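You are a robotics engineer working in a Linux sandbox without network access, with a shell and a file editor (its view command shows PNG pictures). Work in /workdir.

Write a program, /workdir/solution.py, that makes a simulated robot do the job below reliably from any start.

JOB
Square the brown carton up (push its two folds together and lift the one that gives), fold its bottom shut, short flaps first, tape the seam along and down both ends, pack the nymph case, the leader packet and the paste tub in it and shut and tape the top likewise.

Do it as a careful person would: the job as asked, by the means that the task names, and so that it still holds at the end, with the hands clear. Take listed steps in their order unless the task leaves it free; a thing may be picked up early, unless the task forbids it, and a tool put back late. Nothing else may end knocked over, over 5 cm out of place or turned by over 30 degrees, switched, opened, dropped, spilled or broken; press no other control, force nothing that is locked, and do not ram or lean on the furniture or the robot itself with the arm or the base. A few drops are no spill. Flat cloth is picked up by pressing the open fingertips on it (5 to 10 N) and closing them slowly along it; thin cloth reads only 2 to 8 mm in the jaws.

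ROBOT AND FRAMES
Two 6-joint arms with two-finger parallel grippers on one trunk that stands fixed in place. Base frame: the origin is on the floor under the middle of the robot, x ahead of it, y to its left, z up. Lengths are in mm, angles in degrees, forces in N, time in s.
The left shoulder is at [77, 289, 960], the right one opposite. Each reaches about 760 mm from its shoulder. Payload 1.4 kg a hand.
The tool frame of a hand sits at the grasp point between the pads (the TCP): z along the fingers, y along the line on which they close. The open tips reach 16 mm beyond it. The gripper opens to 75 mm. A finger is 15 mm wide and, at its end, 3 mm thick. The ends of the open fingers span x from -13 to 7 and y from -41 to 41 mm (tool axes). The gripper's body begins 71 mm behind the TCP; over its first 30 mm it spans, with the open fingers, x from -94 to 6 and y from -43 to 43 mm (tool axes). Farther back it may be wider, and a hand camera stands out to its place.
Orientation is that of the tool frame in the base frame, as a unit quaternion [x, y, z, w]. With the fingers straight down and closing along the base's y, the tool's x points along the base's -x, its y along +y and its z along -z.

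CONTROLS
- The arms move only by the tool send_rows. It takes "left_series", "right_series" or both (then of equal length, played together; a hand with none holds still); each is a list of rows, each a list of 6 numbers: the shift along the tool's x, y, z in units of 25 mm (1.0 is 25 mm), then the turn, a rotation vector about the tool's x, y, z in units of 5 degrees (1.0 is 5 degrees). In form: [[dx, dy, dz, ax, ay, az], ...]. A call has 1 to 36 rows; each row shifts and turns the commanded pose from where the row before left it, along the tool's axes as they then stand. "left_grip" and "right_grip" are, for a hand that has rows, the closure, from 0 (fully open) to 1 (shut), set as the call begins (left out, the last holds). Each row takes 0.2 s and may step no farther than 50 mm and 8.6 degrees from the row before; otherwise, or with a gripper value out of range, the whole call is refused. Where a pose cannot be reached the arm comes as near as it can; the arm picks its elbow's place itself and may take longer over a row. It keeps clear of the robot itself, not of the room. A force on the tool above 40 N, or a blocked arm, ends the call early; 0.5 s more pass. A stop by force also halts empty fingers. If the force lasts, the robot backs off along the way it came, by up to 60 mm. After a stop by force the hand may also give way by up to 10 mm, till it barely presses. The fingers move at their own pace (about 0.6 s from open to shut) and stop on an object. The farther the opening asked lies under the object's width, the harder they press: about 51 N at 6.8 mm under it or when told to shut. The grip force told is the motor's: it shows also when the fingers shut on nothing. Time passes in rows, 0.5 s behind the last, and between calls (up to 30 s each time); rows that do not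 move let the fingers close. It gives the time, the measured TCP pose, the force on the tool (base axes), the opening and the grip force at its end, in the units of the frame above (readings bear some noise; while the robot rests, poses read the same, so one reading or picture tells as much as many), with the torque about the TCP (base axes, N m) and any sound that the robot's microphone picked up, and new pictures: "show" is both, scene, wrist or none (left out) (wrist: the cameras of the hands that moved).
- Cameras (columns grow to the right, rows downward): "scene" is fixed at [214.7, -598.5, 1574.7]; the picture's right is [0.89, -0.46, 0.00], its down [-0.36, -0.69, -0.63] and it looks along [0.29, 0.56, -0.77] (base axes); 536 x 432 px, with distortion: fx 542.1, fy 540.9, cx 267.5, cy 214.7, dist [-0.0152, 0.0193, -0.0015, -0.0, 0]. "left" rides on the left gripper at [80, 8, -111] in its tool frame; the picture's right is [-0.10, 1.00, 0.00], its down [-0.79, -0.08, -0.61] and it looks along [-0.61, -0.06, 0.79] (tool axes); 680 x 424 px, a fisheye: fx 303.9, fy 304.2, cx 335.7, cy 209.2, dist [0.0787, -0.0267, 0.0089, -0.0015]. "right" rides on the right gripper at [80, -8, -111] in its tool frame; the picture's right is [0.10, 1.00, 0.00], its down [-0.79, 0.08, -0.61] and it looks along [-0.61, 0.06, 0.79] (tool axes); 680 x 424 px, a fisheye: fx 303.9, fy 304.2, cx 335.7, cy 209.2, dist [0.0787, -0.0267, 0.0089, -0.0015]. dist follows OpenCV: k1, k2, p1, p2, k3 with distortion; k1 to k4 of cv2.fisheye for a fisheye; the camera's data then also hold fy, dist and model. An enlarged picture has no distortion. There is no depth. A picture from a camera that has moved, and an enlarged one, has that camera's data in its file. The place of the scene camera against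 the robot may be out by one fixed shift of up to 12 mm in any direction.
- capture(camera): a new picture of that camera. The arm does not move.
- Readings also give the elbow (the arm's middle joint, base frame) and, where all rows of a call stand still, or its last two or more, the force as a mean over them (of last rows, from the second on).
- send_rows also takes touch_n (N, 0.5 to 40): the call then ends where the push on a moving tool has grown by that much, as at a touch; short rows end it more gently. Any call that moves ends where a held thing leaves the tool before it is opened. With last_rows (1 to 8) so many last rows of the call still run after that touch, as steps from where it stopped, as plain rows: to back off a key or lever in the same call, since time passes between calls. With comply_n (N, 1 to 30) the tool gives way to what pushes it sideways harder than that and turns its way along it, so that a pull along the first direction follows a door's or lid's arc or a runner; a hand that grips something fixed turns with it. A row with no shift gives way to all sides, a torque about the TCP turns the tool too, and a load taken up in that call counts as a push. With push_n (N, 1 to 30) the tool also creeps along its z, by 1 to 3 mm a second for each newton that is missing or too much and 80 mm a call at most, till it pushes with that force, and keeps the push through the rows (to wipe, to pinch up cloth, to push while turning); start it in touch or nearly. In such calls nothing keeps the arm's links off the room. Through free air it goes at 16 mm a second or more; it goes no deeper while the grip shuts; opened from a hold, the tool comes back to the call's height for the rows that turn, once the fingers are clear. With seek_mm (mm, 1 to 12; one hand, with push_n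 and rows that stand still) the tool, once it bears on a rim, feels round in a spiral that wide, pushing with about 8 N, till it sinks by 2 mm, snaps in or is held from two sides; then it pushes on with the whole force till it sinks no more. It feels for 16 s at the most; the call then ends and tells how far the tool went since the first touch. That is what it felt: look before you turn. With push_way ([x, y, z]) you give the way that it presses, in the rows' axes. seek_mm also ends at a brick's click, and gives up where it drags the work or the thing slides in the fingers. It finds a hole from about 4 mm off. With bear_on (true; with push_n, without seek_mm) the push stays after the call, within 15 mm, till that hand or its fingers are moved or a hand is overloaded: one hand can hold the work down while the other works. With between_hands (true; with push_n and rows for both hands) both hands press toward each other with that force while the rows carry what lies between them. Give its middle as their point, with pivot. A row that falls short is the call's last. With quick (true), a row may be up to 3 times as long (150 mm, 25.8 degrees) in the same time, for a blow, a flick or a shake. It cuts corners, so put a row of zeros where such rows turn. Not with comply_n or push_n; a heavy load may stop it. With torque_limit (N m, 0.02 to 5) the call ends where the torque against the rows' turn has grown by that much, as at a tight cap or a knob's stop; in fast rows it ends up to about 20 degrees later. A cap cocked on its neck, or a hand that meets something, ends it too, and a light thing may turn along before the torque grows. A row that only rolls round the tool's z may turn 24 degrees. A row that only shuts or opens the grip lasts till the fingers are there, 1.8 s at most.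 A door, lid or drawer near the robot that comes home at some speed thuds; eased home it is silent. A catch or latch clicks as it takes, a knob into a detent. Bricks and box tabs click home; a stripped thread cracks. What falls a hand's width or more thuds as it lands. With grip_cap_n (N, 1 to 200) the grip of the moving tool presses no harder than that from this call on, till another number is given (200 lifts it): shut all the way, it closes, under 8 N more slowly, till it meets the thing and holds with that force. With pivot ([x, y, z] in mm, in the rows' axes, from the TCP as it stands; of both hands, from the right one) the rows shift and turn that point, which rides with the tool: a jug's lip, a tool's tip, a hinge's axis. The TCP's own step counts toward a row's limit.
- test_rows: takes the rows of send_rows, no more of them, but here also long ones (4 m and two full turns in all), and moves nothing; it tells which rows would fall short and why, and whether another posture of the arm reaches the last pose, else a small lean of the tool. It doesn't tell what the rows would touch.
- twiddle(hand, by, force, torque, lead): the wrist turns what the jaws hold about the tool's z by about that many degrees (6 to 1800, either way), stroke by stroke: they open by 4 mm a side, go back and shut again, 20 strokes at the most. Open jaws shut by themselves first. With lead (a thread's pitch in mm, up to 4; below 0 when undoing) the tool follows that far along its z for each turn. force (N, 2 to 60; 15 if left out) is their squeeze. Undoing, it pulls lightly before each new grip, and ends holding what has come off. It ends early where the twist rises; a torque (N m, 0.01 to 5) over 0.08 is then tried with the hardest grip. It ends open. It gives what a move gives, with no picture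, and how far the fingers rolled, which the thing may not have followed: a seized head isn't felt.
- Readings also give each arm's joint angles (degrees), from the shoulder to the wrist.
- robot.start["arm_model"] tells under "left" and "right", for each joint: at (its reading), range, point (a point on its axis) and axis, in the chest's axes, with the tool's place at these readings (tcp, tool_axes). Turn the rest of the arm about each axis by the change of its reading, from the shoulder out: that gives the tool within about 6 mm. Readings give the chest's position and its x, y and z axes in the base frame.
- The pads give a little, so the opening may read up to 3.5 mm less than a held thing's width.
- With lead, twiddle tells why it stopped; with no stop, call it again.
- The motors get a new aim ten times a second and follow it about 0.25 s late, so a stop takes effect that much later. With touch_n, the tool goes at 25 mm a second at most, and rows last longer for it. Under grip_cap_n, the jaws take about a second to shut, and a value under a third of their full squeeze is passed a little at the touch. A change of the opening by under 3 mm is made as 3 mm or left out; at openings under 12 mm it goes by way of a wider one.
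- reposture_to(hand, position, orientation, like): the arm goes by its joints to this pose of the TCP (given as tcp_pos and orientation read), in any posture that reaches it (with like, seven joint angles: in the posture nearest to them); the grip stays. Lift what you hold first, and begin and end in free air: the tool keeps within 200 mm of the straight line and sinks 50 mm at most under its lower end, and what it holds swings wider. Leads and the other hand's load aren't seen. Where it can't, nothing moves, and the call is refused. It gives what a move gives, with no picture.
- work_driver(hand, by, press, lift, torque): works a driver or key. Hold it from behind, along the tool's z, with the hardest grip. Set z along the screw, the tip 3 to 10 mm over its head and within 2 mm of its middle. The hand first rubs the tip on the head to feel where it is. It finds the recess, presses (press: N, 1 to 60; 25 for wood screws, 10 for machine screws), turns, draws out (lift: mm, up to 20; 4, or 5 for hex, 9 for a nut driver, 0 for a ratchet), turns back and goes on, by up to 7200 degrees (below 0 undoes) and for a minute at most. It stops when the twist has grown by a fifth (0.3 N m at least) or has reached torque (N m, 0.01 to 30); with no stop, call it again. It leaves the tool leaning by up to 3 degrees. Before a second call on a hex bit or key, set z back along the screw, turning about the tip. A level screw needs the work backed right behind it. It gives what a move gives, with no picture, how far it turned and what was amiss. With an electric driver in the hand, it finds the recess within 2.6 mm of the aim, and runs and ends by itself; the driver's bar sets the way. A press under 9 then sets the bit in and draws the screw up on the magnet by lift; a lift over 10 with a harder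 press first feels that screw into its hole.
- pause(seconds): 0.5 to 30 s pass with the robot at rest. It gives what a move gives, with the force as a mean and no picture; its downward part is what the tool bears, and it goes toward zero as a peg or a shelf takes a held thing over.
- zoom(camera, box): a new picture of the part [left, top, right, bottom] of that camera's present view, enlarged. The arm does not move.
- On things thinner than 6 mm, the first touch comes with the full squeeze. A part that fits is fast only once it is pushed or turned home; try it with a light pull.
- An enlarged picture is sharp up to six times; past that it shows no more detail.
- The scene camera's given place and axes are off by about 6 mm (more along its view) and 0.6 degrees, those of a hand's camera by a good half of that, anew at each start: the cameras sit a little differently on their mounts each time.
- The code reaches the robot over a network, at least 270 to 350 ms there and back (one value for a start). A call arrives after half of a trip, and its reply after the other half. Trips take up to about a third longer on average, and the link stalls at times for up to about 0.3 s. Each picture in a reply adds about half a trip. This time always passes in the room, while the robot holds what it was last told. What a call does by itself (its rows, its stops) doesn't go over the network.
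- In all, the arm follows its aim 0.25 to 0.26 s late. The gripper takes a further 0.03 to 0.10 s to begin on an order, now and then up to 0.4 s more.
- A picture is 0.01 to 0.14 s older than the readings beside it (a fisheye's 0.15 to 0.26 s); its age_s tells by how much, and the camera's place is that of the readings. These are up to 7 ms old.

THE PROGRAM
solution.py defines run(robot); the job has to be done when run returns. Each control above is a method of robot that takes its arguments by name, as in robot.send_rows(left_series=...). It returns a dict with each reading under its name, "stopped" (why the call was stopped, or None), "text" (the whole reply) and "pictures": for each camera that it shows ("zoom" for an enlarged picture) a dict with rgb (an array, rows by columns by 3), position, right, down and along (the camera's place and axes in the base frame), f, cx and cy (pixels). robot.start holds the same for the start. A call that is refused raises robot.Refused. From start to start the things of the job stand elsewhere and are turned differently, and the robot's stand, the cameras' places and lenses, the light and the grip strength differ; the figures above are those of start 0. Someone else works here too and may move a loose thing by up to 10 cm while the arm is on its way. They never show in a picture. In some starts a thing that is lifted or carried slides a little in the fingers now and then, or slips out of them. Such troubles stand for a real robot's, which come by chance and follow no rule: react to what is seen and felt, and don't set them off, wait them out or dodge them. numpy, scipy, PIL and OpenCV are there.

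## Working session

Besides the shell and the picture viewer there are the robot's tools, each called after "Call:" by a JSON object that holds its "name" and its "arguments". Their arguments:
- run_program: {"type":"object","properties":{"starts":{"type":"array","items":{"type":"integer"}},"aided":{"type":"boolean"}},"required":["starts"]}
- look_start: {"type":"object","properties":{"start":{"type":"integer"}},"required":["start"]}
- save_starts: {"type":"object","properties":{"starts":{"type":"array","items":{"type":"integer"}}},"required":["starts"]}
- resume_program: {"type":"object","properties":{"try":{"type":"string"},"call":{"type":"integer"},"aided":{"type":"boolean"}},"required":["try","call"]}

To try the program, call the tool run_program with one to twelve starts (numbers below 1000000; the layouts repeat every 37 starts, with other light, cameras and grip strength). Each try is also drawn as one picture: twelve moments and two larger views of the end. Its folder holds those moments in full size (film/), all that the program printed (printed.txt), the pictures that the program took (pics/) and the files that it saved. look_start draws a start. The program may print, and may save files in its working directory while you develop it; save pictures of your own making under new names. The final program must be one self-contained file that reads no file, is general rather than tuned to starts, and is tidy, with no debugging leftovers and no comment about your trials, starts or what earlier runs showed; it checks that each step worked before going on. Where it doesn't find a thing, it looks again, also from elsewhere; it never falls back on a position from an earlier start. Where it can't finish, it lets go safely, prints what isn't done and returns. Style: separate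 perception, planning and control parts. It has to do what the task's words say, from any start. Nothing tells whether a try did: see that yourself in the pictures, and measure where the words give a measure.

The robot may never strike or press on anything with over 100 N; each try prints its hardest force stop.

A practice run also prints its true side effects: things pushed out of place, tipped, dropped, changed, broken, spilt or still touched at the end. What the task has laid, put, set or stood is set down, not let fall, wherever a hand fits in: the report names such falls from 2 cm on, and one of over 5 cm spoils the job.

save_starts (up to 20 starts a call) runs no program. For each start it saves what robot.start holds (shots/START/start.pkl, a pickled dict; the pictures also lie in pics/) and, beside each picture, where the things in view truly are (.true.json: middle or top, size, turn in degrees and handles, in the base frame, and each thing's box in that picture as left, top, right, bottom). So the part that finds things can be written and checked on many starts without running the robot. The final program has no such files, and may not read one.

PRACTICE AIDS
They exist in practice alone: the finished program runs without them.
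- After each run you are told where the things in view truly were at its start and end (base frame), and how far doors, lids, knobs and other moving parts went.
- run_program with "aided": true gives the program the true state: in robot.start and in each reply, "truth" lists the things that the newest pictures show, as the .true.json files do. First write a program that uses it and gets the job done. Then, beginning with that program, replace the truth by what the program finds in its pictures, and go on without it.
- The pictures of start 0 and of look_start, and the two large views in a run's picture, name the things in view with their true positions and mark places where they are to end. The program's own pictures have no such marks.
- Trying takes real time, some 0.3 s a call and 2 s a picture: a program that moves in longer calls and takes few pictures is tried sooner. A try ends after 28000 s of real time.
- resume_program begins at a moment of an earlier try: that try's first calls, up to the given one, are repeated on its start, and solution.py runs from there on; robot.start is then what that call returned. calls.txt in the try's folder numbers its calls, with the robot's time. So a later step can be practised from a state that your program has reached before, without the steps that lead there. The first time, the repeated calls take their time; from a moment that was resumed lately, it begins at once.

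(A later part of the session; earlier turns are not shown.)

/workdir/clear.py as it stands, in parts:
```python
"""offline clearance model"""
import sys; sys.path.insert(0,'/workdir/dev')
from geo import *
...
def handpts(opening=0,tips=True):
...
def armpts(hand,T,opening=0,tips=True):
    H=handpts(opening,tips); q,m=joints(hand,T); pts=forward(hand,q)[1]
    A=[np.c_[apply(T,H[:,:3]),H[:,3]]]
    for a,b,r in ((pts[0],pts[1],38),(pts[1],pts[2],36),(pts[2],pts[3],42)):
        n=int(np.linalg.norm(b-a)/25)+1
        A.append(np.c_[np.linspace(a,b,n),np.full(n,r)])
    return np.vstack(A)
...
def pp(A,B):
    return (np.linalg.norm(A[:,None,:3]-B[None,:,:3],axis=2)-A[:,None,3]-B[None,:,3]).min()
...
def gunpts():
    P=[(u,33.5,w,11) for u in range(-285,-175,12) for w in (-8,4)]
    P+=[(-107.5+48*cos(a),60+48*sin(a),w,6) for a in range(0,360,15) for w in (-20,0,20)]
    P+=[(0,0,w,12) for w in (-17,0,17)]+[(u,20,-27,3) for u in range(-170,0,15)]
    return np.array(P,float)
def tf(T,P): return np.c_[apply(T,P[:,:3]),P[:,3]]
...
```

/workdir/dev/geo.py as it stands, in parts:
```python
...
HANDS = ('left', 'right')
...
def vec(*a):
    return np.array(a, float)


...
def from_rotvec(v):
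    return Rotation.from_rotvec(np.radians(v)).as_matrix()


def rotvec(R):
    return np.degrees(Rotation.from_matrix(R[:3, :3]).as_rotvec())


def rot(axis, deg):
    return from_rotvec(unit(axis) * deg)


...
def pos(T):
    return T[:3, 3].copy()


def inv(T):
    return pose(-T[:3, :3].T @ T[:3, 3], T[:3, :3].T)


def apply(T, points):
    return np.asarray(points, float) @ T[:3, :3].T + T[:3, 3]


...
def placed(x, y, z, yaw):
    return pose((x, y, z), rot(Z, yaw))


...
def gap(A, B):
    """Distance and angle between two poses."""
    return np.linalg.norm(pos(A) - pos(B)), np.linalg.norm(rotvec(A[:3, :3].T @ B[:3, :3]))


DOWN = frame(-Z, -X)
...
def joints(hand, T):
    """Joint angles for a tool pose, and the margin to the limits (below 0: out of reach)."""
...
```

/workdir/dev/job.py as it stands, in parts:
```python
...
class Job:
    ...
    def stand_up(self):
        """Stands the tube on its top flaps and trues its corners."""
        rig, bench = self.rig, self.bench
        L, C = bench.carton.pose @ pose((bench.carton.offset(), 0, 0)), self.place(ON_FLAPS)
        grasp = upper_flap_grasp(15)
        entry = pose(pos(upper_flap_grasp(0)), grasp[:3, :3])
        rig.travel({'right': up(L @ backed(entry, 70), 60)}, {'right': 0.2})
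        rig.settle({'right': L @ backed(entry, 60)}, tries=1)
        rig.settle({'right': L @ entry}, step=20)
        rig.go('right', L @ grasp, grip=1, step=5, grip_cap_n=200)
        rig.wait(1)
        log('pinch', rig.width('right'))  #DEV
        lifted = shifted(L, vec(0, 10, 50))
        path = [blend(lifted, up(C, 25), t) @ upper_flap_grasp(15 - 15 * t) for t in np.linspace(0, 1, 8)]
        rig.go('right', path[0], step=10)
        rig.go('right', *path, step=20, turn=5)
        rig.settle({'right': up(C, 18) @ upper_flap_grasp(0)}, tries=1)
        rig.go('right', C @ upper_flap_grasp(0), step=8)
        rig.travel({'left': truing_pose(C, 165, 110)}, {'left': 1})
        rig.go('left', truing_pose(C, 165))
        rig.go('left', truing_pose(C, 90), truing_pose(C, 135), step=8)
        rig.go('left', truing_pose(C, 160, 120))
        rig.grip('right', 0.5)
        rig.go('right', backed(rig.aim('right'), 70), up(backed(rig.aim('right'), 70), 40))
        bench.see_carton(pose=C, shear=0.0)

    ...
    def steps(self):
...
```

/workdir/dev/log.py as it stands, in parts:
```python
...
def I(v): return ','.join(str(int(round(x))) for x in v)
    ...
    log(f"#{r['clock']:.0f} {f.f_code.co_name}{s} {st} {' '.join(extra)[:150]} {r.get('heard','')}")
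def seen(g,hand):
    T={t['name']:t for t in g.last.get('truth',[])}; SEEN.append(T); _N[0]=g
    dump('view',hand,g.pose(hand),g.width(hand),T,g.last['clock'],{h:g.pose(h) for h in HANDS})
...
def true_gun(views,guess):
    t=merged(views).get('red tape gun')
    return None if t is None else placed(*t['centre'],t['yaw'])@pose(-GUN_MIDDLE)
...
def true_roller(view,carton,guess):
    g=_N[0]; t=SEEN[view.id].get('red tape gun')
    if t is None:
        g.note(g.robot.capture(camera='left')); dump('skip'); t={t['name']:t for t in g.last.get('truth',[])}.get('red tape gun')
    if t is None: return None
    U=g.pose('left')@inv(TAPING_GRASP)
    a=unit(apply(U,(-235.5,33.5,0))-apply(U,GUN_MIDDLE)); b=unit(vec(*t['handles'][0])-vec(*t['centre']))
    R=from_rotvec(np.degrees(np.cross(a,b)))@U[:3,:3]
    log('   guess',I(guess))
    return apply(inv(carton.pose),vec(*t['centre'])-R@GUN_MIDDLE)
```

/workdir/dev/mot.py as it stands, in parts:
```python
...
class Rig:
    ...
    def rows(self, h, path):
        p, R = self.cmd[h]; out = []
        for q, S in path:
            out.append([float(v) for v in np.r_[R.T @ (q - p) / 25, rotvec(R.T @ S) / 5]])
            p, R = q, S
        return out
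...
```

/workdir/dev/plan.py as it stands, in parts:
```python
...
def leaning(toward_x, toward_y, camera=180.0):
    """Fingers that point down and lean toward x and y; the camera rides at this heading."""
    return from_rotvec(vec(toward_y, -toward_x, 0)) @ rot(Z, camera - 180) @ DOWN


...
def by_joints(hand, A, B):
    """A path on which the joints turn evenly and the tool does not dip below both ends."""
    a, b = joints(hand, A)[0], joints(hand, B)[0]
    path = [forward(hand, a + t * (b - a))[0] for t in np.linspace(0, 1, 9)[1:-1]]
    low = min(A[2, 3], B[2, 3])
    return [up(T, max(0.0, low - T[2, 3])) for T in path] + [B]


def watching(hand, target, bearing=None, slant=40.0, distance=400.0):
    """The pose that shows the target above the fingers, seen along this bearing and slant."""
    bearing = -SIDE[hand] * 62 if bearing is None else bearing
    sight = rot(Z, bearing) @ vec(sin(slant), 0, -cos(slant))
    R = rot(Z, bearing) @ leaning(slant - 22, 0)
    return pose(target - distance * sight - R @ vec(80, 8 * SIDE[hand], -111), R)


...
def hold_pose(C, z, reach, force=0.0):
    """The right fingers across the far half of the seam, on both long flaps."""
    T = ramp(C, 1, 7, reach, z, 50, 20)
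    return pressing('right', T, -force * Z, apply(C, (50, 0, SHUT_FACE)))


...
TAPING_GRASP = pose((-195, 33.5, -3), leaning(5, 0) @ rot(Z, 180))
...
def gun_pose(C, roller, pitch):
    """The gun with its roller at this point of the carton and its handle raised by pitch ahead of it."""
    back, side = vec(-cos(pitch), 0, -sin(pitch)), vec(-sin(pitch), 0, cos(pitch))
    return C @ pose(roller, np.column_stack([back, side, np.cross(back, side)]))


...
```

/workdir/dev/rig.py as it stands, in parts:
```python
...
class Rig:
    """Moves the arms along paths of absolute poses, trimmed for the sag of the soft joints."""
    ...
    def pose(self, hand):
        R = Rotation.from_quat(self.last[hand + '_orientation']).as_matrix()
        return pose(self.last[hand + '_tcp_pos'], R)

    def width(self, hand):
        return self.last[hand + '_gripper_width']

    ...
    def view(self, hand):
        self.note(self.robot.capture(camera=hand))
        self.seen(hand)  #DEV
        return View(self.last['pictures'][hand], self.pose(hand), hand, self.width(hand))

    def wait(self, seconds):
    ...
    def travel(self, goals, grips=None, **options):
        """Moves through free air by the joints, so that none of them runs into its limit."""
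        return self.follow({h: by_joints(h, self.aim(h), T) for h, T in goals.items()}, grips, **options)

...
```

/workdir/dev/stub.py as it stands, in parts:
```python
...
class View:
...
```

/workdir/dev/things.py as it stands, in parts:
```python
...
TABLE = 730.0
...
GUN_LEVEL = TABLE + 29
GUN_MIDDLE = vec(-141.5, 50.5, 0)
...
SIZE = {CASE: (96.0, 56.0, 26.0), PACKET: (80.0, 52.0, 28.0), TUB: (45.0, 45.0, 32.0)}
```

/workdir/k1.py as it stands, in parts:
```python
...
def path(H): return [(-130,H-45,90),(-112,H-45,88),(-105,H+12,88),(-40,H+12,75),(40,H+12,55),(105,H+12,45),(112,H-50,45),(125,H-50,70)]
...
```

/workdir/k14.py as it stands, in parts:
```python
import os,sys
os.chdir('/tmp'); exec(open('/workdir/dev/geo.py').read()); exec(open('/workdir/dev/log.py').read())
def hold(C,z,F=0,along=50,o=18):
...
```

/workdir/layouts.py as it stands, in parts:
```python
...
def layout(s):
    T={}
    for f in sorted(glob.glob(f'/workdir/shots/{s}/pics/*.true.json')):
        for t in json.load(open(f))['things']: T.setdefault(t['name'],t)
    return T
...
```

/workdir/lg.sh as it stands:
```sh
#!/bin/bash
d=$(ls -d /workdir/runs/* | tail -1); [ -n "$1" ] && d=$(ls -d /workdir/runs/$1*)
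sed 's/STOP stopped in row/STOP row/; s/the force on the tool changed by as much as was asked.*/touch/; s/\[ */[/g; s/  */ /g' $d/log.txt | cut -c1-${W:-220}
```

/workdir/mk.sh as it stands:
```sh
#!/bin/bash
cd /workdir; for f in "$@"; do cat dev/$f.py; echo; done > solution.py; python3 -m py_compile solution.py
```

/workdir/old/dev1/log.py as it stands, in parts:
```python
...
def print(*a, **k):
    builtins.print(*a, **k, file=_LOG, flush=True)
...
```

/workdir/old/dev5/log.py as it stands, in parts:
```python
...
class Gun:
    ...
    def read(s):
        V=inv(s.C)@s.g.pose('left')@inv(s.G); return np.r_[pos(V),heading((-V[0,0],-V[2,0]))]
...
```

Call:
{"name": "run_program", "arguments": {"starts": [6,17], "aided": true}}

```text
start 6: the program ran to its end; ended at 3 s after 2 calls; force stops 0; side effects: none; picture: runs/054_start6/film.png
truly, at the start (base frame, mm): brown carton middle [491.0, 254.0, 732.0], turned -121.0 degrees; nymph case middle [537.0, -120.0, 743.0], turned -77.0 degrees; brown carton inside top [457.0, 275.0, 803.0], turned -121.0 degrees; leader packet middle [392.0, -150.0, 744.0], turned -120.0 degrees; paste tub middle [579.0, 73.0, 746.0], turned -80.0 degrees; spool nut middle [510.0, -455.0, 775.0], turned -90.0 degrees; reel spool middle [510.0, -455.0, 759.0], turned -130.0 degrees; brown carton back bottom flap middle [350.0, 176.0, 741.0], turned to 0.0 degrees (shut 90.0, open 0.0); reel frame middle [516.0, -455.0, 754.0], turned -90.0 degrees; brown carton right bottom flap middle [338.0, 148.0, 734.0], turned to -0.0 degrees (shut 90.0, open 0.0); brown carton front bottom flap middle [422.0, 296.0, 732.0], turned to 0.0 degrees (shut 90.0, open 0.0); brown carton back wall middle [419.0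, 134.0, 741.0], turned to 178.0 degrees (shut 90.0, open 0.0); brown carton left bottom flap middle [440.0, 320.0, 738.0], turned to 0.0 degrees (shut 90.0, open 0.0); brown carton right wall middle [404.0, 108.0, 734.0], turned to 2.0 degrees (shut 90.0, open 0.0); brown carton left wall middle [507.0, 280.0, 738.0], turned to 2.0 degrees (shut 90.0, open 0.0); scrap tray middle [510.0, -255.0, 741.0], turned -87.0 degrees
truly, at the end (base frame, mm): brown carton middle [491.0, 254.0, 732.0], turned -121.0 degrees; nymph case middle [537.0, -120.0, 743.0], turned -77.0 degrees; brown carton inside top [457.0, 275.0, 803.0], turned -121.0 degrees; leader packet middle [392.0, -150.0, 744.0], turned -120.0 degrees; paste tub middle [579.0, 73.0, 746.0], turned -80.0 degrees; spool nut middle [510.0, -455.0, 775.0], turned -90.0 degrees; brown carton left bottom flap middle [440.0, 320.0, 738.0], turned to 0.0 degrees (shut 90.0, open 0.0); brown carton front bottom flap middle [422.0, 296.0, 732.0], turned to 0.0 degrees (shut 90.0, open 0.0); reel spool middle [510.0, -455.0, 759.0], turned -130.0 degrees; brown carton back bottom flap middle [350.0, 176.0, 741.0], turned to 0.0 degrees (shut 90.0, open 0.0); reel frame middle [516.0, -455.0, 754.0], turned -90.0 degrees; brown carton right bottom flap middle [338.0, 148.0, 734.0], turned to -0.0 degrees (shut 90.0, open 0.0); brown carton left wall middle [507.0, 280.0, 738.0], turned to 2.0 degrees (shut 90.0, open 0.0); brown carton back wall middle [419.0, 134.0, 741.0], turned to 178.0 degrees (shut 90.0, open 0.0); scrap tray middle [510.0, -255.0, 741.0], turned -87.0 degrees; brown carton right wall middle [404.0, 108.0, 734.0], turned to 2.0 degrees (shut 90.0, open 0.0)
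truly, parts that move: brown carton back bottom flap turns from 90 (shut) to 0 (open) degrees: 0 at the start, 0 to 0 on the way, 0 at the end; brown carton right bottom flap turns from 90 (shut) to 0 (open) degrees: -0 at the start, -0 to -0 on the way, -0 at the end; brown carton front bottom flap turns from 90 (shut) to 0 (open) degrees: 0 at the start, 0 to 0 on the way, 0 at the end; brown carton back wall turns from 90 (shut) to 0 (open) degrees: 178 at the start, 178 to 178 on the way, 178 at the end; brown carton left bottom flap turns from 90 (shut) to 0 (open) degrees: 0 at the start, 0 to 0 on the way, 0 at the end; brown carton right wall turns from 90 (shut) to 0 (open) degrees: 2 at the start, 2 to 2 on the way, 2 at the end; brown carton left wall turns from 90 (shut) to 0 (open) degrees: 2 at the start, 2 to 2 on the way, 2 at the end
failed make room for the carton

start 17: the program ran to its end; ended at 3 s after 2 calls; force stops 0; side effects: none; picture: runs/054_start17/film.png
truly, at the start (base frame, mm): brown carton middle [389.0, 40.0, 732.0], turned 87.0 degrees; nymph case middle [508.0, -248.0, 743.0], turned -73.0 degrees; brown carton inside top [428.0, 38.0, 803.0], turned 87.0 degrees; leader packet middle [371.0, -201.0, 744.0], turned 71.0 degrees; paste tub middle [310.0, -293.0, 746.0], turned -174.0 degrees; brown carton left top flap middle [310.0, 14.0, 738.0], turned to 0.0 degrees (shut 90.0, open 0.0); brown carton front top flap middle [308.0, 44.0, 732.0], turned to 0.0 degrees (shut 90.0, open 0.0); brown carton back top flap middle [315.0, 184.0, 741.0], turned to 0.0 degrees (shut 90.0, open 0.0); brown carton left wall middle [387.0, 10.0, 738.0], turned to 2.0 degrees (shut 90.0, open 0.0); brown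 carton right top flap middle [320.0, 214.0, 734.0], turned to -0.0 degrees (shut 90.0, open 0.0); brown carton back wall middle [396.0, 180.0, 741.0], turned to 178.0 degrees (shut 90.0, open 0.0); brown carton right wall middle [398.0, 210.0, 734.0], turned to 2.0 degrees (shut 90.0, open 0.0); brown carton left bottom flap middle [465.0, 6.0, 738.0], turned to 0.0 degrees (shut 90.0, open 0.0); brown carton front bottom flap middle [470.0, 36.0, 732.0], turned to 0.0 degrees (shut 90.0, open 0.0); brown carton back bottom flap middle [477.0, 175.0, 741.0], turned to 0.0 degrees (shut 90.0, open 0.0); scrap tray middle [460.0, -405.0, 741.0], turned -87.0 degrees
truly, at the end (base frame, mm): brown carton middle [389.0, 40.0, 732.0], turned 87.0 degrees; nymph case middle [508.0, -248.0, 743.0], turned -73.0 degrees; brown carton inside top [428.0, 38.0, 803.0], turned 87.0 degrees; leader packet middle [371.0, -201.0, 744.0], turned 71.0 degrees; paste tub middle [310.0, -293.0, 746.0], turned -174.0 degrees; brown carton back top flap middle [315.0, 184.0, 741.0], turned to 0.0 degrees (shut 90.0, open 0.0); brown carton right top flap middle [320.0, 214.0, 734.0], turned to -0.0 degrees (shut 90.0, open 0.0); brown carton back wall middle [396.0, 180.0, 741.0], turned to 178.0 degrees (shut 90.0, open 0.0); brown carton right wall middle [398.0, 210.0, 734.0], turned to 2.0 degrees (shut 90.0, open 0.0); brown carton front top flap middle [308.0, 44.0, 732.0], turned to 0.0 degrees (shut 90.0, open 0.0); brown carton back bottom flap middle [477.0, 175.0, 741.0], turned to 0.0 degrees (shut 90.0, open 0.0); brown carton right bottom flap middle [475.0, 206.0, 734.0], turned to -0.0 degrees (shut 90.0, open 0.0); brown carton left top flap middle [310.0, 14.0,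 738.0], turned to 0.0 degrees (shut 90.0, open 0.0); brown carton left wall middle [387.0, 10.0, 738.0], turned to 2.0 degrees (shut 90.0, open 0.0); scrap tray middle [460.0, -405.0, 741.0], turned -87.0 degrees; brown carton front bottom flap middle [470.0, 36.0, 732.0], turned to 0.0 degrees (shut 90.0, open 0.0)
truly, parts that move: brown carton left top flap turns from 90 (shut) to 0 (open) degrees: 0 at the start, 0 to 0 on the way, 0 at the end; brown carton front top flap turns from 90 (shut) to 0 (open) degrees: 0 at the start, 0 to 0 on the way, 0 at the end; brown carton back top flap turns from 90 (shut) to 0 (open) degrees: 0 at the start, 0 to 0 on the way, 0 at the end; brown carton left wall turns from 90 (shut) to 0 (open) degrees: 2 at the start, 2 to 2 on the way, 2 at the end; brown carton right top flap turns from 90 (shut) to 0 (open) degrees: -0 at the start, -0 to -0 on the way, -0 at the end; brown carton back wall turns from 90 (shut) to 0 (open) degrees: 178 at the start, 178 to 178 on the way, 178 at the end; brown carton right wall turns from 90 (shut) to 0 (open) degrees: 2 at the start, 2 to 2 on the way, 2 at the end; brown carton left bottom flap turns from 90 (shut) to 0 (open) degrees: 0 at the start, 0 to 0 on the way, 0 at the end
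failed make room for the carton
```

```bash
cd /workdir; tail -8 runs/054_start6/log.txt; cat > dry.py <<'E'
"""dry run with a perfect robot: IK margins, arm-arm clearance, leaflet, trunk"""
import sys,os,collections,traceback
sys.path.insert(0,'/workdir'); from layouts import layout
import clear as CL
os.chdir('/tmp')
for f in 'geo things log stub plan rig job'.split(): exec(compile(open(f'/workdir/dev/{f}.py').read(),f+'.py','exec'))
def log(*a): pass
def dump(*a): pass
Rig.seen=lambda g,h: SEEN.append({})
W={}
class Fake:
    def __init__(s):
        s.T={'left':pose((317,104,967),DOWN),'right':pose((238,-485,1010),DOWN)}; s.w={h:75 for h in HANDS}; s.t=0; s.start=s.reply(); s.rows=[]; s.n=0;s.p=0
    def reply(s,**k):
        r=dict(stopped=None,clock=s.t,text='',heard='rip snap',pictures={h:None for h in HANDS})
        for h in HANDS: r[h+'_tcp_pos']=pos(s.T[h]); r[h+'_orientation']=Rotation.from_matrix(s.T[h][:3,:3]).as_quat(); r[h+'_gripper_width']=s.w[h]
        r.update(k); return r
    def capture(s,camera): s.p+=1; return s.reply()
    def pause(s,seconds): s.t+=seconds; return s.reply()
    def send_rows(s,**a):
        s.n+=1; s.rows=[]; hs=[h for h in HANDS if h+'_series' in a]; n=len(a[hs[0]+'_series']); st=None
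        if 'touch_n' in a: n=(n+1)//2; st='touch'
        for h in hs:
            if h+'_grip' in a: s.w[h]=75*(1-a[h+'_grip'])
            if a.get(h+'_grip')==1 and 'grip_cap_n' in a:
                f=sys._getframe()
                while f and f.f_code.co_name not in('pick','take'): f=f.f_back
                s.w[h]=3.5 if f is None else 22 if f.f_code.co_name=='take' else SIZE[f.f_locals['name']][1]
        for i in range(n):
            for h in hs:
                r=vec(*a[h+'_series'][i]); s.T[h]=s.T[h]@pose(r[:3]*25,from_rotvec(r[3:]*5))
            s.rows.append(dict(s.T))
        s.t+=0.2*n+0.9; return s.reply(stopped=st)
def trace(g,hands):
    f=sys._getframe(1)
    while f.f_locals.get('self') is g: f=f.f_back
    if f.f_code.co_name in('to','watch'): f=f.f_back
    if f.f_code.co_name in('<lambda>',): f=f.f_back.f_back.f_back
    key=f'{W["k"]}{f.f_code.co_name}:{f.f_lineno}'; rows=g.robot.rows
    def note(kind,v): W['res'][key,kind]=min(W['res'].get((key,kind),999),v)
    for T in rows[::-3]:
        A={h:CL.armpts(h,T[h],g.width(h)) for h in HANDS}
        note('arms',CL.pp(A['left'][::2],A['right'][::2])-32)
        for h in hands:
            note('ik-'+h[0],joints(h,T[h])[1]-2); P=A[h]
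            if h=='left' and W['job'].gun.in_hand and W['k'] in(4,7): P=np.vstack([P,CL.tf(T[h]@inv(TAPING_GRASP),CL.gunpts())])
            m=(np.abs(P[:,1]-W['ly'])<175)&(P[:,2]-P[:,3]<1000)
            if m.any(): note('leaf-'+h[0],((W['back']+(P[m,2]-730)*0.43-P[m,0])*0.92-P[m,3]).min()-10)
            H=P[:len(CL.handpts())]; m=(H[:,2]<930)&(np.abs(H[:,1])<130)
            if m.any(): note('trunk-'+h[0],(H[m,0]-H[m,3]).min()-150)
def find_flat(views): return W['job'].bench.flat if W['job'].bench.flat is not None else W['flat']
def find_gun(views,guess=None): return W['job'].bench.gun if W['job'].bench.gun is not None else W['gun']
def find_item(views,name,guess=None): return W['job'].bench.items.get(name,W['items'][name])
def fit_carton(views,guess,steady=False): return guess
def find_roller(view,carton,guess): return guess
def merged(views): return {'scrap tray':{'centre':W['tray']}}
def record(*a): pass
TRAY={8:(560,-255),13:(510,-355),16:(460,-355),21:(510,-255),22:(560,-255),27:(410,-405),31:(560,-305),34:(560,-255),35:(510,-305),36:(560,-305)}
def one(s):
    L=layout(s); tray=L['scrap tray']['centre'][:2] if 'scrap tray' in L else TRAY[s]; d=vec(*tray)-(460,-355)
    c=L.get('brown carton',{'centre':vec(435,180)+d,'yaw':-90}); gun=L.get('red tape gun',{'centre':vec(454,415)+d,'yaw':0})
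    W.update(tray=tray,back=585+d[0],ly=110+d[1],res={},flat=placed(*c['centre'][:2],TABLE,c['yaw']+90)@pose((0,-70,0)),gun=placed(*gun['centre'][:2],GUN_LEVEL,gun['yaw'])@pose(-GUN_MIDDLE),items={n:placed(*L[n]['centre'],L[n]['yaw']) for n in SIZE})
    job=W['job']=Job(Fake())
    for k,(name,step) in enumerate(job.steps()):
        W['k']=k
        try: step()
        except Exception: print(s,'FAIL',name,traceback.format_exc()[-500:]); break
        if k==0: moved={n[:2]:I(pos(A)[:2]) for n,A in job.bench.items.items() if gap(A,W['items'][n])[0]>1}
    r=job.rig.robot
    print(s,'d',d,'t%.0f calls %d pics %d'%(r.t,r.n,r.p),moved,' '.join(f'{k}/{kind}{v:.0f}' for (k,kind),v in W['res'].items() if v<0),flush=True)
for s in sys.argv[1:]: one(int(s))
E
time python3 dry.py 20
```

```text
  File "solution.py", line 212, in seen
    dump('view',hand,g.pose(hand),g.width(hand),T,g.last['clock'],{h:g.pose(h) for h in HANDS})
                     ~~~~~~^^^^^^
  File "solution.py", line 544, in pose
    R = Rotation.from_quat(self.last[hand + '_orientation']).as_matrix()
                           ~~~~~~~~~^^^^^^^^^^^^^^^^^^^^^^^
KeyError: 'left_orientation'

20 d [0. 0.] t742 calls 286 pics 85 {} 0overview:25/ik-l-11 0overview:25/ik-r-11 2stand_up:442/trunk-r-48 2stand_up:443/trunk-r-38 2stand_up:444/trunk-r-6 2stand_up:459/ik-l-4 2stand_up:459/ik-r-4 3take:228/ik-l-4 3lay:264/ik-l-4 4splay:468/ik-l-1 4splay:468/ik-r-3 4splay:472/ik-l-4 4splay:472/ik-r-4 4fold_shorts:489/ik-l-4 4fold_shorts:489/ik-r-4 4fold_longs:498/arms-16 4fold_longs:498/ik-r-2 4fold_longs:499/arms-5 4fold_longs:506/arms-4 4fold_longs:506/ik-l-4 4fold_longs:506/ik-r-4 4fold_longs:508/ik-r-3 4take:228/ik-l-4 4tape:301/arms-33 4tape:302/arms-29 4tape:303/arms-17 4tape:305/arms-3 4tape:318/arms-3 4steady:345/arms-2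 4steady:346/arms-33 4steady:347/arms-30 4tape:323/arms-2 4tape:339/ik-r-2 4close_end:517/ik-l-4 4close_end:517/ik-r-4 5turn_over:530/trunk-l-40 5turn_over:531/trunk-l-37 5turn_over:537/ik-l-9 5turn_over:537/ik-r-15 5turn_over:539/arms-5 5turn_over:539/ik-l-3 5turn_over:548/ik-r-13 6splay:472/arms-1 6stow:200/arms-12 6stow:204/arms-9 6stow:205/arms-7 6stow:208/arms-12 6stow:210/arms-11 7splay:472/arms-1 7fold_longs:498/arms-16 7fold_longs:499/arms-5 7fold_longs:506/arms-4 7take:228/ik-l-4 7tape:301/arms-37 7tape:302/arms-32 7tape:303/arms-10 7steady:345/arms-1 7steady:346/arms-32 7steady:347/arms-31 7tape:323/arms-2 8take:228/ik-l-4 8lay:264/ik-l-4
real	0m5.361s
user	0m4.915s
sys	0m0.489s
```

```bash
cd /workdir; for n in 301 302 303 305 346 347 442 530; do sed -n ${n}p dev/job.py; done; cat > k15.py <<'E'
import os,sys
sys.path.insert(0,'/workdir'); import clear as CL
os.chdir('/tmp')
for f in 'geo things plan'.split(): exec(open(f'/workdir/dev/{f}.py').read())
np.set_printoptions(precision=0,suppress=True)
for C in (placed(390,20,846,44),placed(407,42,846,36.5)):
    R=CL.armpts('right',hold_pose(C,49,18))
    for p in ((-150,0,130),(-145,0,75),(-128,0,62),(-134,0,-5),(-88,0,62),(-25,0,62)):
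        T=gun_pose(C,p,92)@TAPING_GRASP; L=CL.armpts('left',T,22)
        D=np.linalg.norm(L[:,None,:3]-R[None,:,:3],axis=2)-L[:,None,3]-R[None,:,3]; i,j=np.unravel_index(D.argmin(),D.shape)
        print(p,round(D.min()),apply(inv(C),L[i,:3]),apply(inv(C),R[j,:3]),'gun',round(CL.pp(CL.tf(gun_pose(C,p,92),CL.gunpts()),R)))
for h in ('left',):
  for z,l in ((350,4),(350,15),(320,10),(300,4),(300,10)):
    print(z,l,[joints(h,pose((x,y,730+z),leaning(l,0))) for x,y in ((290,150),(290,380))])
  for sl,d in ((40,400),(45,400),(45,380),(50,400)):
    for c in ((340,20,876),(455,-25,876)): print(sl,d,c,[joints(k,watching(k,vec(*c),slant=sl,distance=d)) for k in HANDS])
E
python3 k15.py
```

```text
        rig.travel({'left': taping_pose(C, (-150, 0, 130), 92)}, step=25, turn=6)
        self.to(C, -145, 75, 92, step=15, gain=0.9)
        self.to(C, -128, 62, 92)
        self.to(C, -134, 40, 92)
        rig.go('right', hold_pose(C, SHUT_FACE + 18, -55), steady_pose(C, 18) @ pose((0, 0, -15)), step=20)
        rig.go('right', steady_pose(C, 0, 12), step=10)
        rig.settle({'right': L @ backed(entry, 60)}, tries=1)
        rig.settle(clamp(0, 0, 18), tries=1, step=15)
(-150, 0, 130) 16 [-204.  -18.  316.] [-222.  -55.  284.] gun -14
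(-145, 0, 75) 5 [-197.  -20.  277.] [-198.  -61.  281.] gun 8
(-128, 0, 62) 11 [-183.  -20.  264.] [-198.  -61.  281.] gun 12
(-134, 0, -5) 51 [-198.    8.  227.] [-198.  -61.  281.] gun 10
(-88, 0, 62) 18 [-143.  -20.  264.] [-149.  -72.  273.] gun 20
(-25, 0, 62) 31 [-80. -20. 264.] [-101.  -83.  266.] gun 20
(-150, 0, 130) 47 [-204.  -18.  316.] [-210.  -91.  276.] gun 25
(-145, 0, 75) 36 [-200.  -20.  277.] [-210.  -91.  276.] gun 34
(-128, 0, 62) 37 [-183.  -20.  264.] [-185.  -93.  273.] gun 39
(-134, 0, -5) 68 [-161.  -20.  198.] [-160.  -95.  270.] gun 38
(-88, 0, 62) 41 [-140.  -20.  264.] [-135.  -97.  266.] gun 39
(-25, 0, 62) 45 [-80. -20. 264.] [ -86. -101.  260.] gun 20
350 4 [(array([30., 10., 69., 97., 92., 30.]), np.float64(-8.899201904988146)), (array([-17.,   4.,  77.,  96.,  89., -17.]), np.float64(-7.6147262603243036))]
350 15 [(array([33.,  1., 79., 87., 98., 32.]), np.float64(0.9693375533451842)), (array([-19.,  -6.,  86.,  86.,  85., -19.]), np.float64(2.3382174199626604))]
320 10 [(array([32.,  3., 84., 84., 95., 31.]), np.float64(3.9709890948865194)), (array([-18.,  -4.,  91.,  83.,  87., -18.]), np.float64(4.937691157875861))]
300 4 [(array([30.,  7., 86., 84., 92., 30.]), np.float64(3.6616168305693577)), (array([-17.,   0.,  92.,  84.,  89., -17.]), np.float64(4.430897219428786))]
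300 10 [(array([32.,  2., 90., 79., 95., 31.]), np.float64(8.703919472024495)), (array([-18.,  -5.,  97.,  78.,  87., -18.]), np.float64(9.536445279490707))]
40 400 (340, 20, 876) [(array([ 36.,  -3.,  78.,  89.,  82., -25.]), np.float64(-0.5508578583981745)), (array([ 43.,   2.,  73.,  88.,  84., -18.]), np.float64(0.3674914097120876))]
40 400 (455, -25, 876) [(array([ 31.,  29.,  37.,  98.,  81., -30.]), np.float64(-10.185453936350171)), (array([ 24.,  21.,  49.,  95.,  79., -37.]), np.float64(-7.294630240693422))]
45 400 (340, 20, 876) [(array([ 32., -12.,  90.,  82.,  79., -28.]), np.float64(6.235351858611466)), (array([ 40.,  -8.,  87.,  79.,  82., -20.]), np.float64(8.575681505315046))]
45 400 (455, -25, 876) [(array([ 28.,  15.,  62.,  83.,  77., -32.]), np.float64(4.55451692258417)), (array([ 20.,  11.,  67.,  84.,  75., -39.]), np.float64(3.6856101570807027))]
45 380 (340, 20, 876) [(array([ 34., -11.,  93.,  78.,  79., -26.]), np.float64(10.365770432586814)), (array([ 41.,  -6.,  89.,  76.,  82., -19.]), np.float64(12.438691231867693))]
45 380 (455, -25, 876) [(array([ 30.,  16.,  64.,  80.,  78., -30.]), np.float64(7.995827738750066)), (array([ 22.,  12.,  70.,  81.,  75., -38.]), np.float64(7.449823226072297))]
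50 400 (340, 20, 876) [(array([ 27., -20., 101.,  76.,  75., -31.]), np.float64(11.931308957583596)), (array([ 37., -17.,  99.,  72.,  79., -22.]), np.float64(15.656496889146325))]
50 400 (455, -25, 876) [(array([ 25.,   6.,  78.,  73.,  74., -34.]), np.float64(14.926921647574503)), (array([ 16.,   3.,  81.,  76.,  70., -42.]), np.float64(12.185335035353688))]
```

```bash
cd /workdir; python3 - <<'E'
p='/workdir/dev/rig.py'; s=open(p).read()
s=s.replace('''        self.note(self.robot.capture(camera=hand))
        self.seen(hand)  #DEV
        return View(self.last['pictures'][hand], self.pose(hand), hand, self.width(hand))
''','''        reply = self.robot.capture(camera=hand)
        self.seen(hand, reply)  #DEV
        return View(reply['pictures'][hand], self.pose(hand), hand, self.width(hand))
''')
open(p,'w').write(s)
p='/workdir/dev/log.py'; s=open(p).read()
s=s.replace("def seen(g,hand):\n    T={t['name']:t for t in g.last.get('truth',[])}","def seen(g,hand,reply):\n    T={t['name']:t for t in reply.get('truth',[])}")
s=s.replace("g.note(g.robot.capture(camera='left')); dump('skip'); t={t['name']:t for t in g.last.get('truth',[])}","r=g.robot.capture(camera='left'); dump('skip'); t={t['name']:t for t in r.get('truth',[])}")
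open(p,'w').write(s)
E
sed -i 's/Rig.seen=lambda g,h: /Rig.seen=lambda g,h,r: /' dry.py
cat > dev/x.py <<'E'
def run(robot):
    g=Rig(robot); h='right'
    g.travel({'left':pose((300,420,1000),leaning(10,0)),h:pose((400,-200,900),DOWN)})
    first=True
    for name,R in (('down',DOWN),('fwd80',leaning(0,0,0)@rot(Y,75)@rot(Z,0)),('diag',rot(Z,45)@leaning(85,0)@rot(Z,90))):
      for z in (700,790,880):
        out=[]
        for y in (-200,-140,-80,-20,40):
            path=by_joints(h,g.sent[h],pose((420,y,z),R))+[pose((x,y,z),R) for x in range(400,130,-10)]
            rows=[np.r_[pos(S)/25,rotvec(S)/5].tolist() for S in [inv(A)@B for A,B in zip([g.sent[h]]+path,path)]]
            try: r=robot.test_rows(right_series=rows)
            except Exception as e: log('refused',str(e)[:100]); continue
            if first: log(r['text'][:900]); first=False
            ik=[x for x,T in zip(range(400,130,-10),path[8:]) if joints(h,T)[1]<0]
            log(name,z,y,'ik',ik[:1],ik[-1:],'|',r['text'][:260].replace('\n',' '))
E
./mk.sh geo things log stub plan rig x
```

```text
(no output)
```

Call:
{"name": "run_program", "arguments": {"starts": [22], "aided": true}}

```text
start 22: the program ran to its end; ended at 20 s after 46 calls; force stops 0; side effects: none; picture: runs/055_start22/film.png
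truly, at the start (base frame, mm): nymph case middle [711.0, -124.0, 743.0], turned 111.0 degrees; brown carton inside top [405.0, 308.0, 803.0], turned -105.0 degrees; leader packet middle [546.0, -87.0, 744.0], turned -126.0 degrees; paste tub middle [410.0, -60.0, 746.0], turned 59.0 degrees; spool nut middle [510.0, -455.0, 775.0], turned -90.0 degrees; brown carton left bottom flap middle [377.0, 348.0, 738.0], turned to 0.0 degrees (shut 90.0, open 0.0); brown carton front bottom flap middle [365.0, 320.0, 732.0], turned to 0.0 degrees (shut 90.0, open 0.0); reel spool middle [510.0, -455.0, 759.0], turned -130.0 degrees; brown carton left wall middle [451.0, 327.0, 738.0], turned to 2.0 degrees (shut 90.0, open 0.0); brown carton back bottom flap middle [328.0, 185.0, 741.0], turned to 0.0 degrees (shut 90.0, open 0.0); reel frame middle [516.0, -455.0, 754.0], turned -90.0 degrees; brown carton back wall middle [406.0, 163.0, 741.0], turned to 178.0 degrees (shut 90.0, open 0.0); brown carton right bottom flap middle [324.0, 155.0, 734.0], turned to -0.0 degrees (shut 90.0, open 0.0); brown carton left top flap middle [526.0, 306.0, 738.0], turned to 0.0 degrees (shut 90.0, open 0.0); brown carton right wall middle [398.0, 134.0, 734.0], turned to 2.0 degrees (shut 90.0, open 0.0); brown carton front top flap middle [522.0, 276.0, 732.0], turned to 0.0 degrees (shut 90.0, open 0.0)
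truly, at the end (base frame, mm): nymph case middle [711.0, -124.0, 743.0], turned 111.0 degrees; brown carton inside top [405.0, 308.0, 803.0], turned -105.0 degrees; leader packet middle [546.0, -87.0, 744.0], turned -126.0 degrees; paste tub middle [410.0, -60.0, 746.0], turned 59.0 degrees; scrap tray middle [510.0, -255.0, 741.0], turned -87.0 degrees; brown carton left bottom flap middle [377.0, 348.0, 738.0], turned to 0.0 degrees (shut 90.0, open 0.0); brown carton front bottom flap middle [365.0, 320.0, 732.0], turned to 0.0 degrees (shut 90.0, open 0.0); spool nut middle [510.0, -455.0, 775.0], turned -90.0 degrees; reel spool middle [510.0, -455.0, 759.0], turned -130.0 degrees; brown carton left wall middle [451.0, 327.0, 738.0], turned to 2.0 degrees (shut 90.0, open 0.0); reel frame middle [516.0, -455.0, 754.0], turned -90.0 degrees; red tape gun middle [495.0, 524.0, 759.0], turned 7.0 degrees; brown carton back bottom flap middle [328.0, 185.0, 741.0], turned to 0.0 degrees (shut 90.0, open 0.0); brown carton right top flap middle [473.0, 113.0, 734.0], turned to -0.0 degrees (shut 90.0, open 0.0); brown carton left top flap middle [526.0, 306.0, 738.0], turned to 0.0 degrees (shut 90.0, open 0.0); brown carton right wall middle [398.0, 134.0, 734.0], turned to 2.0 degrees (shut 90.0, open 0.0)
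truly, parts that move: brown carton left bottom flap turns from 90 (shut) to 0 (open) degrees: 0 at the start, 0 to 0 on the way, 0 at the end; brown carton front bottom flap turns from 90 (shut) to 0 (open) degrees: 0 at the start, 0 to 0 on the way, 0 at the end; brown carton left wall turns from 90 (shut) to 0 (open) degrees: 2 at the start, 2 to 2 on the way, 2 at the end; brown carton back bottom flap turns from 90 (shut) to 0 (open) degrees: 0 at the start, 0 to 0 on the way, 0 at the end; brown carton back wall turns from 90 (shut) to 0 (open) degrees: 178 at the start, 178 to 178 on the way, 178 at the end; brown carton right bottom flap turns from 90 (shut) to 0 (open) degrees: -0 at the start, -0 to -0 on the way, -0 at the end; brown carton left top flap turns from 90 (shut) to 0 (open) degrees: 0 at the start, 0 to 0 on the way, 0 at the end; brown carton right wall turns from 90 (shut) to 0 (open) degrees: 2 at the start, 2 to 2 on the way, 2 at the end
```

```bash
cd /workdir; W=900 ./lg.sh | head -8
```

```text
#2 run l 301,422,1000 d1,2,0 r1,0,1 F1,1,0 w75 m16 r 400,-200,903 d0,0,3 r0,0,0 F-1,-1,1 w75 m23 
right hand would fall short: row 23, 24, 25, 26, 27, 28, 29, 30, 31, 32, 33, 34, 35 (row 23: the arm would meet the robot's body; short by 6.0 mm and 0.0 degrees; no clear posture reaches the last pose from here)
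down 700 -200 ik [] [] | right hand would fall short: row 23, 24, 25, 26, 27, 28, 29, 30, 31, 32, 33, 34, 35 (row 23: the arm would meet the robot's body; short by 6.0 mm and 0.0 degrees; no clear posture reaches the last pose from here)
down 700 -140 ik [] [] | right hand would fall short: row 23, 24, 25, 26, 27, 28, 29, 30, 31, 32, 33, 34, 35 (row 23: the arm would meet the robot's body; short by 6.0 mm and 0.0 degrees; no clear posture reaches the last pose from here)
down 700 -80 ik [] [] | right hand would fall short: row 23, 24, 25, 26, 27, 28, 29, 30, 31, 32, 33, 34, 35 (row 23: the arm would meet the robot's body; short by 6.0 mm and 0.0 degrees; no clear posture reaches the last pose from here)
down 700 -20 ik [] [] | right hand would fall short: row 23, 24, 25, 26, 27, 28, 29, 30, 31, 32, 33, 34, 35 (row 23: the arm would meet the robot's body; short by 6.0 mm and 0.0 degrees; no clear posture reaches the last pose from here)
down 700 40 ik [] [] | right hand would fall short: row 23, 24, 25, 26, 27, 28, 29, 30, 31, 32, 33, 34, 35 (row 23: the arm would meet the robot's body; short by 6.0 mm and 0.0 degrees; no clear posture reaches the last pose from here)
down 790 -200 ik [] [] | right hand would fall short: row 33, 34, 35 (row 33: the arm would meet the robot's body; short by 10.0 mm and 0.0 degrees; no clear posture reaches the last pose from here)
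```

```bash
cd /workdir; tail -n +3 runs/055*/log.txt | sed -E 's/right hand would fall short: row [0-9, ]*\(//; s/; no clear.*//; s/ and 0.0 degrees//; s/the arm would meet the robot.s//' | cut -c1-110 | awk 'NR%5==1||NR%5==3||NR%5==0'
```

```text
down 700 -200 ik [] [] | row 23:  body; short by 6.0 mm
down 700 -80 ik [] [] | row 23:  body; short by 6.0 mm
down 700 40 ik [] [] | row 23:  body; short by 6.0 mm
down 790 -200 ik [] [] | row 33:  body; short by 10.0 mm
down 790 -80 ik [] [] | row 33:  body; short by 10.0 mm
down 790 40 ik [] [] | row 33:  body; short by 10.0 mm
down 880 -200 ik [] [] | every row is in reach
down 880 -80 ik [] [] | every row is in reach
down 880 40 ik [400] [400] | row 8: joint 4 at its end (1 is at the shoulder); short by 35.0 mm; another postu
fwd80 700 -200 ik [400] [250] | row 6: joint 6 at its end (1 is at the shoulder); short by 7.0 mm and 7.0 degr
fwd80 700 -80 ik [400] [270] | row 7: joint 6 at its end (1 is at the shoulder); short by 36.0 mm and 21.0 deg
fwd80 700 40 ik [400] [280] | row 7: joint 6 at its end (1 is at the shoulder); short by 29.0 mm and 14.0 degr
fwd80 790 -200 ik [400] [250] | row 6: joint 6 at its end (1 is at the shoulder); short by 6.0 mm and 7.0 degr
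fwd80 790 -80 ik [400] [270] | row 7: joint 6 at its end (1 is at the shoulder); short by 32.0 mm and 21.0 deg
fwd80 790 40 ik [400] [280] | row 7: joint 6 at its end (1 is at the shoulder); short by 28.0 mm and 14.0 degr
fwd80 880 -200 ik [400] [240] | row 6: joint 6 at its end (1 is at the shoulder); short by 4.0 mm and 7.0 degr
fwd80 880 -80 ik [400] [270] | row 7: joint 6 at its end (1 is at the shoulder); short by 30.0 mm and 21.0 deg
fwd80 880 40 ik [400] [280] | row 7: joint 6 at its end (1 is at the shoulder); short by 28.0 mm and 14.0 degr
diag 700 -200 ik [400] [200] | row 7: joint 4 at its end (1 is at the shoulder); short by 4.0 mm and 1.0 degre
diag 700 -80 ik [400] [140] | row 7: joint 4 at its end (1 is at the shoulder); short by 6.0 mm and 2.0 degree
diag 700 40 ik [400] [140] | row 8: joint 4 at its end (1 is at the shoulder); short by 34.0 mm and 10.0 degre
diag 790 -200 ik [400] [200] | row 8: joint 4 at its end (1 is at the shoulder); short by 34.0 mm and 6.0 degr
diag 790 -80 ik [400] [140] | row 8: joint 4 at its end (1 is at the shoulder); short by 35.0 mm and 9.0 degre
diag 790 40 ik [400] [140] | row 8: joint 4 at its end (1 is at the shoulder); short by 19.0 mm and 6.0 degree
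diag 880 -200 ik [400] [190] | row 8: joint 4 at its end (1 is at the shoulder); short by 5.0 mm and 1.0 degre
diag 880 -80 ik [400] [140] | row 8: joint 4 at its end (1 is at the shoulder); short by 9.0 mm and 3.0 degree
diag 880 40 ik [400] [140] | row 10: joint 4 at its end (1 is at the shoulder); short by 11.0 mm
```

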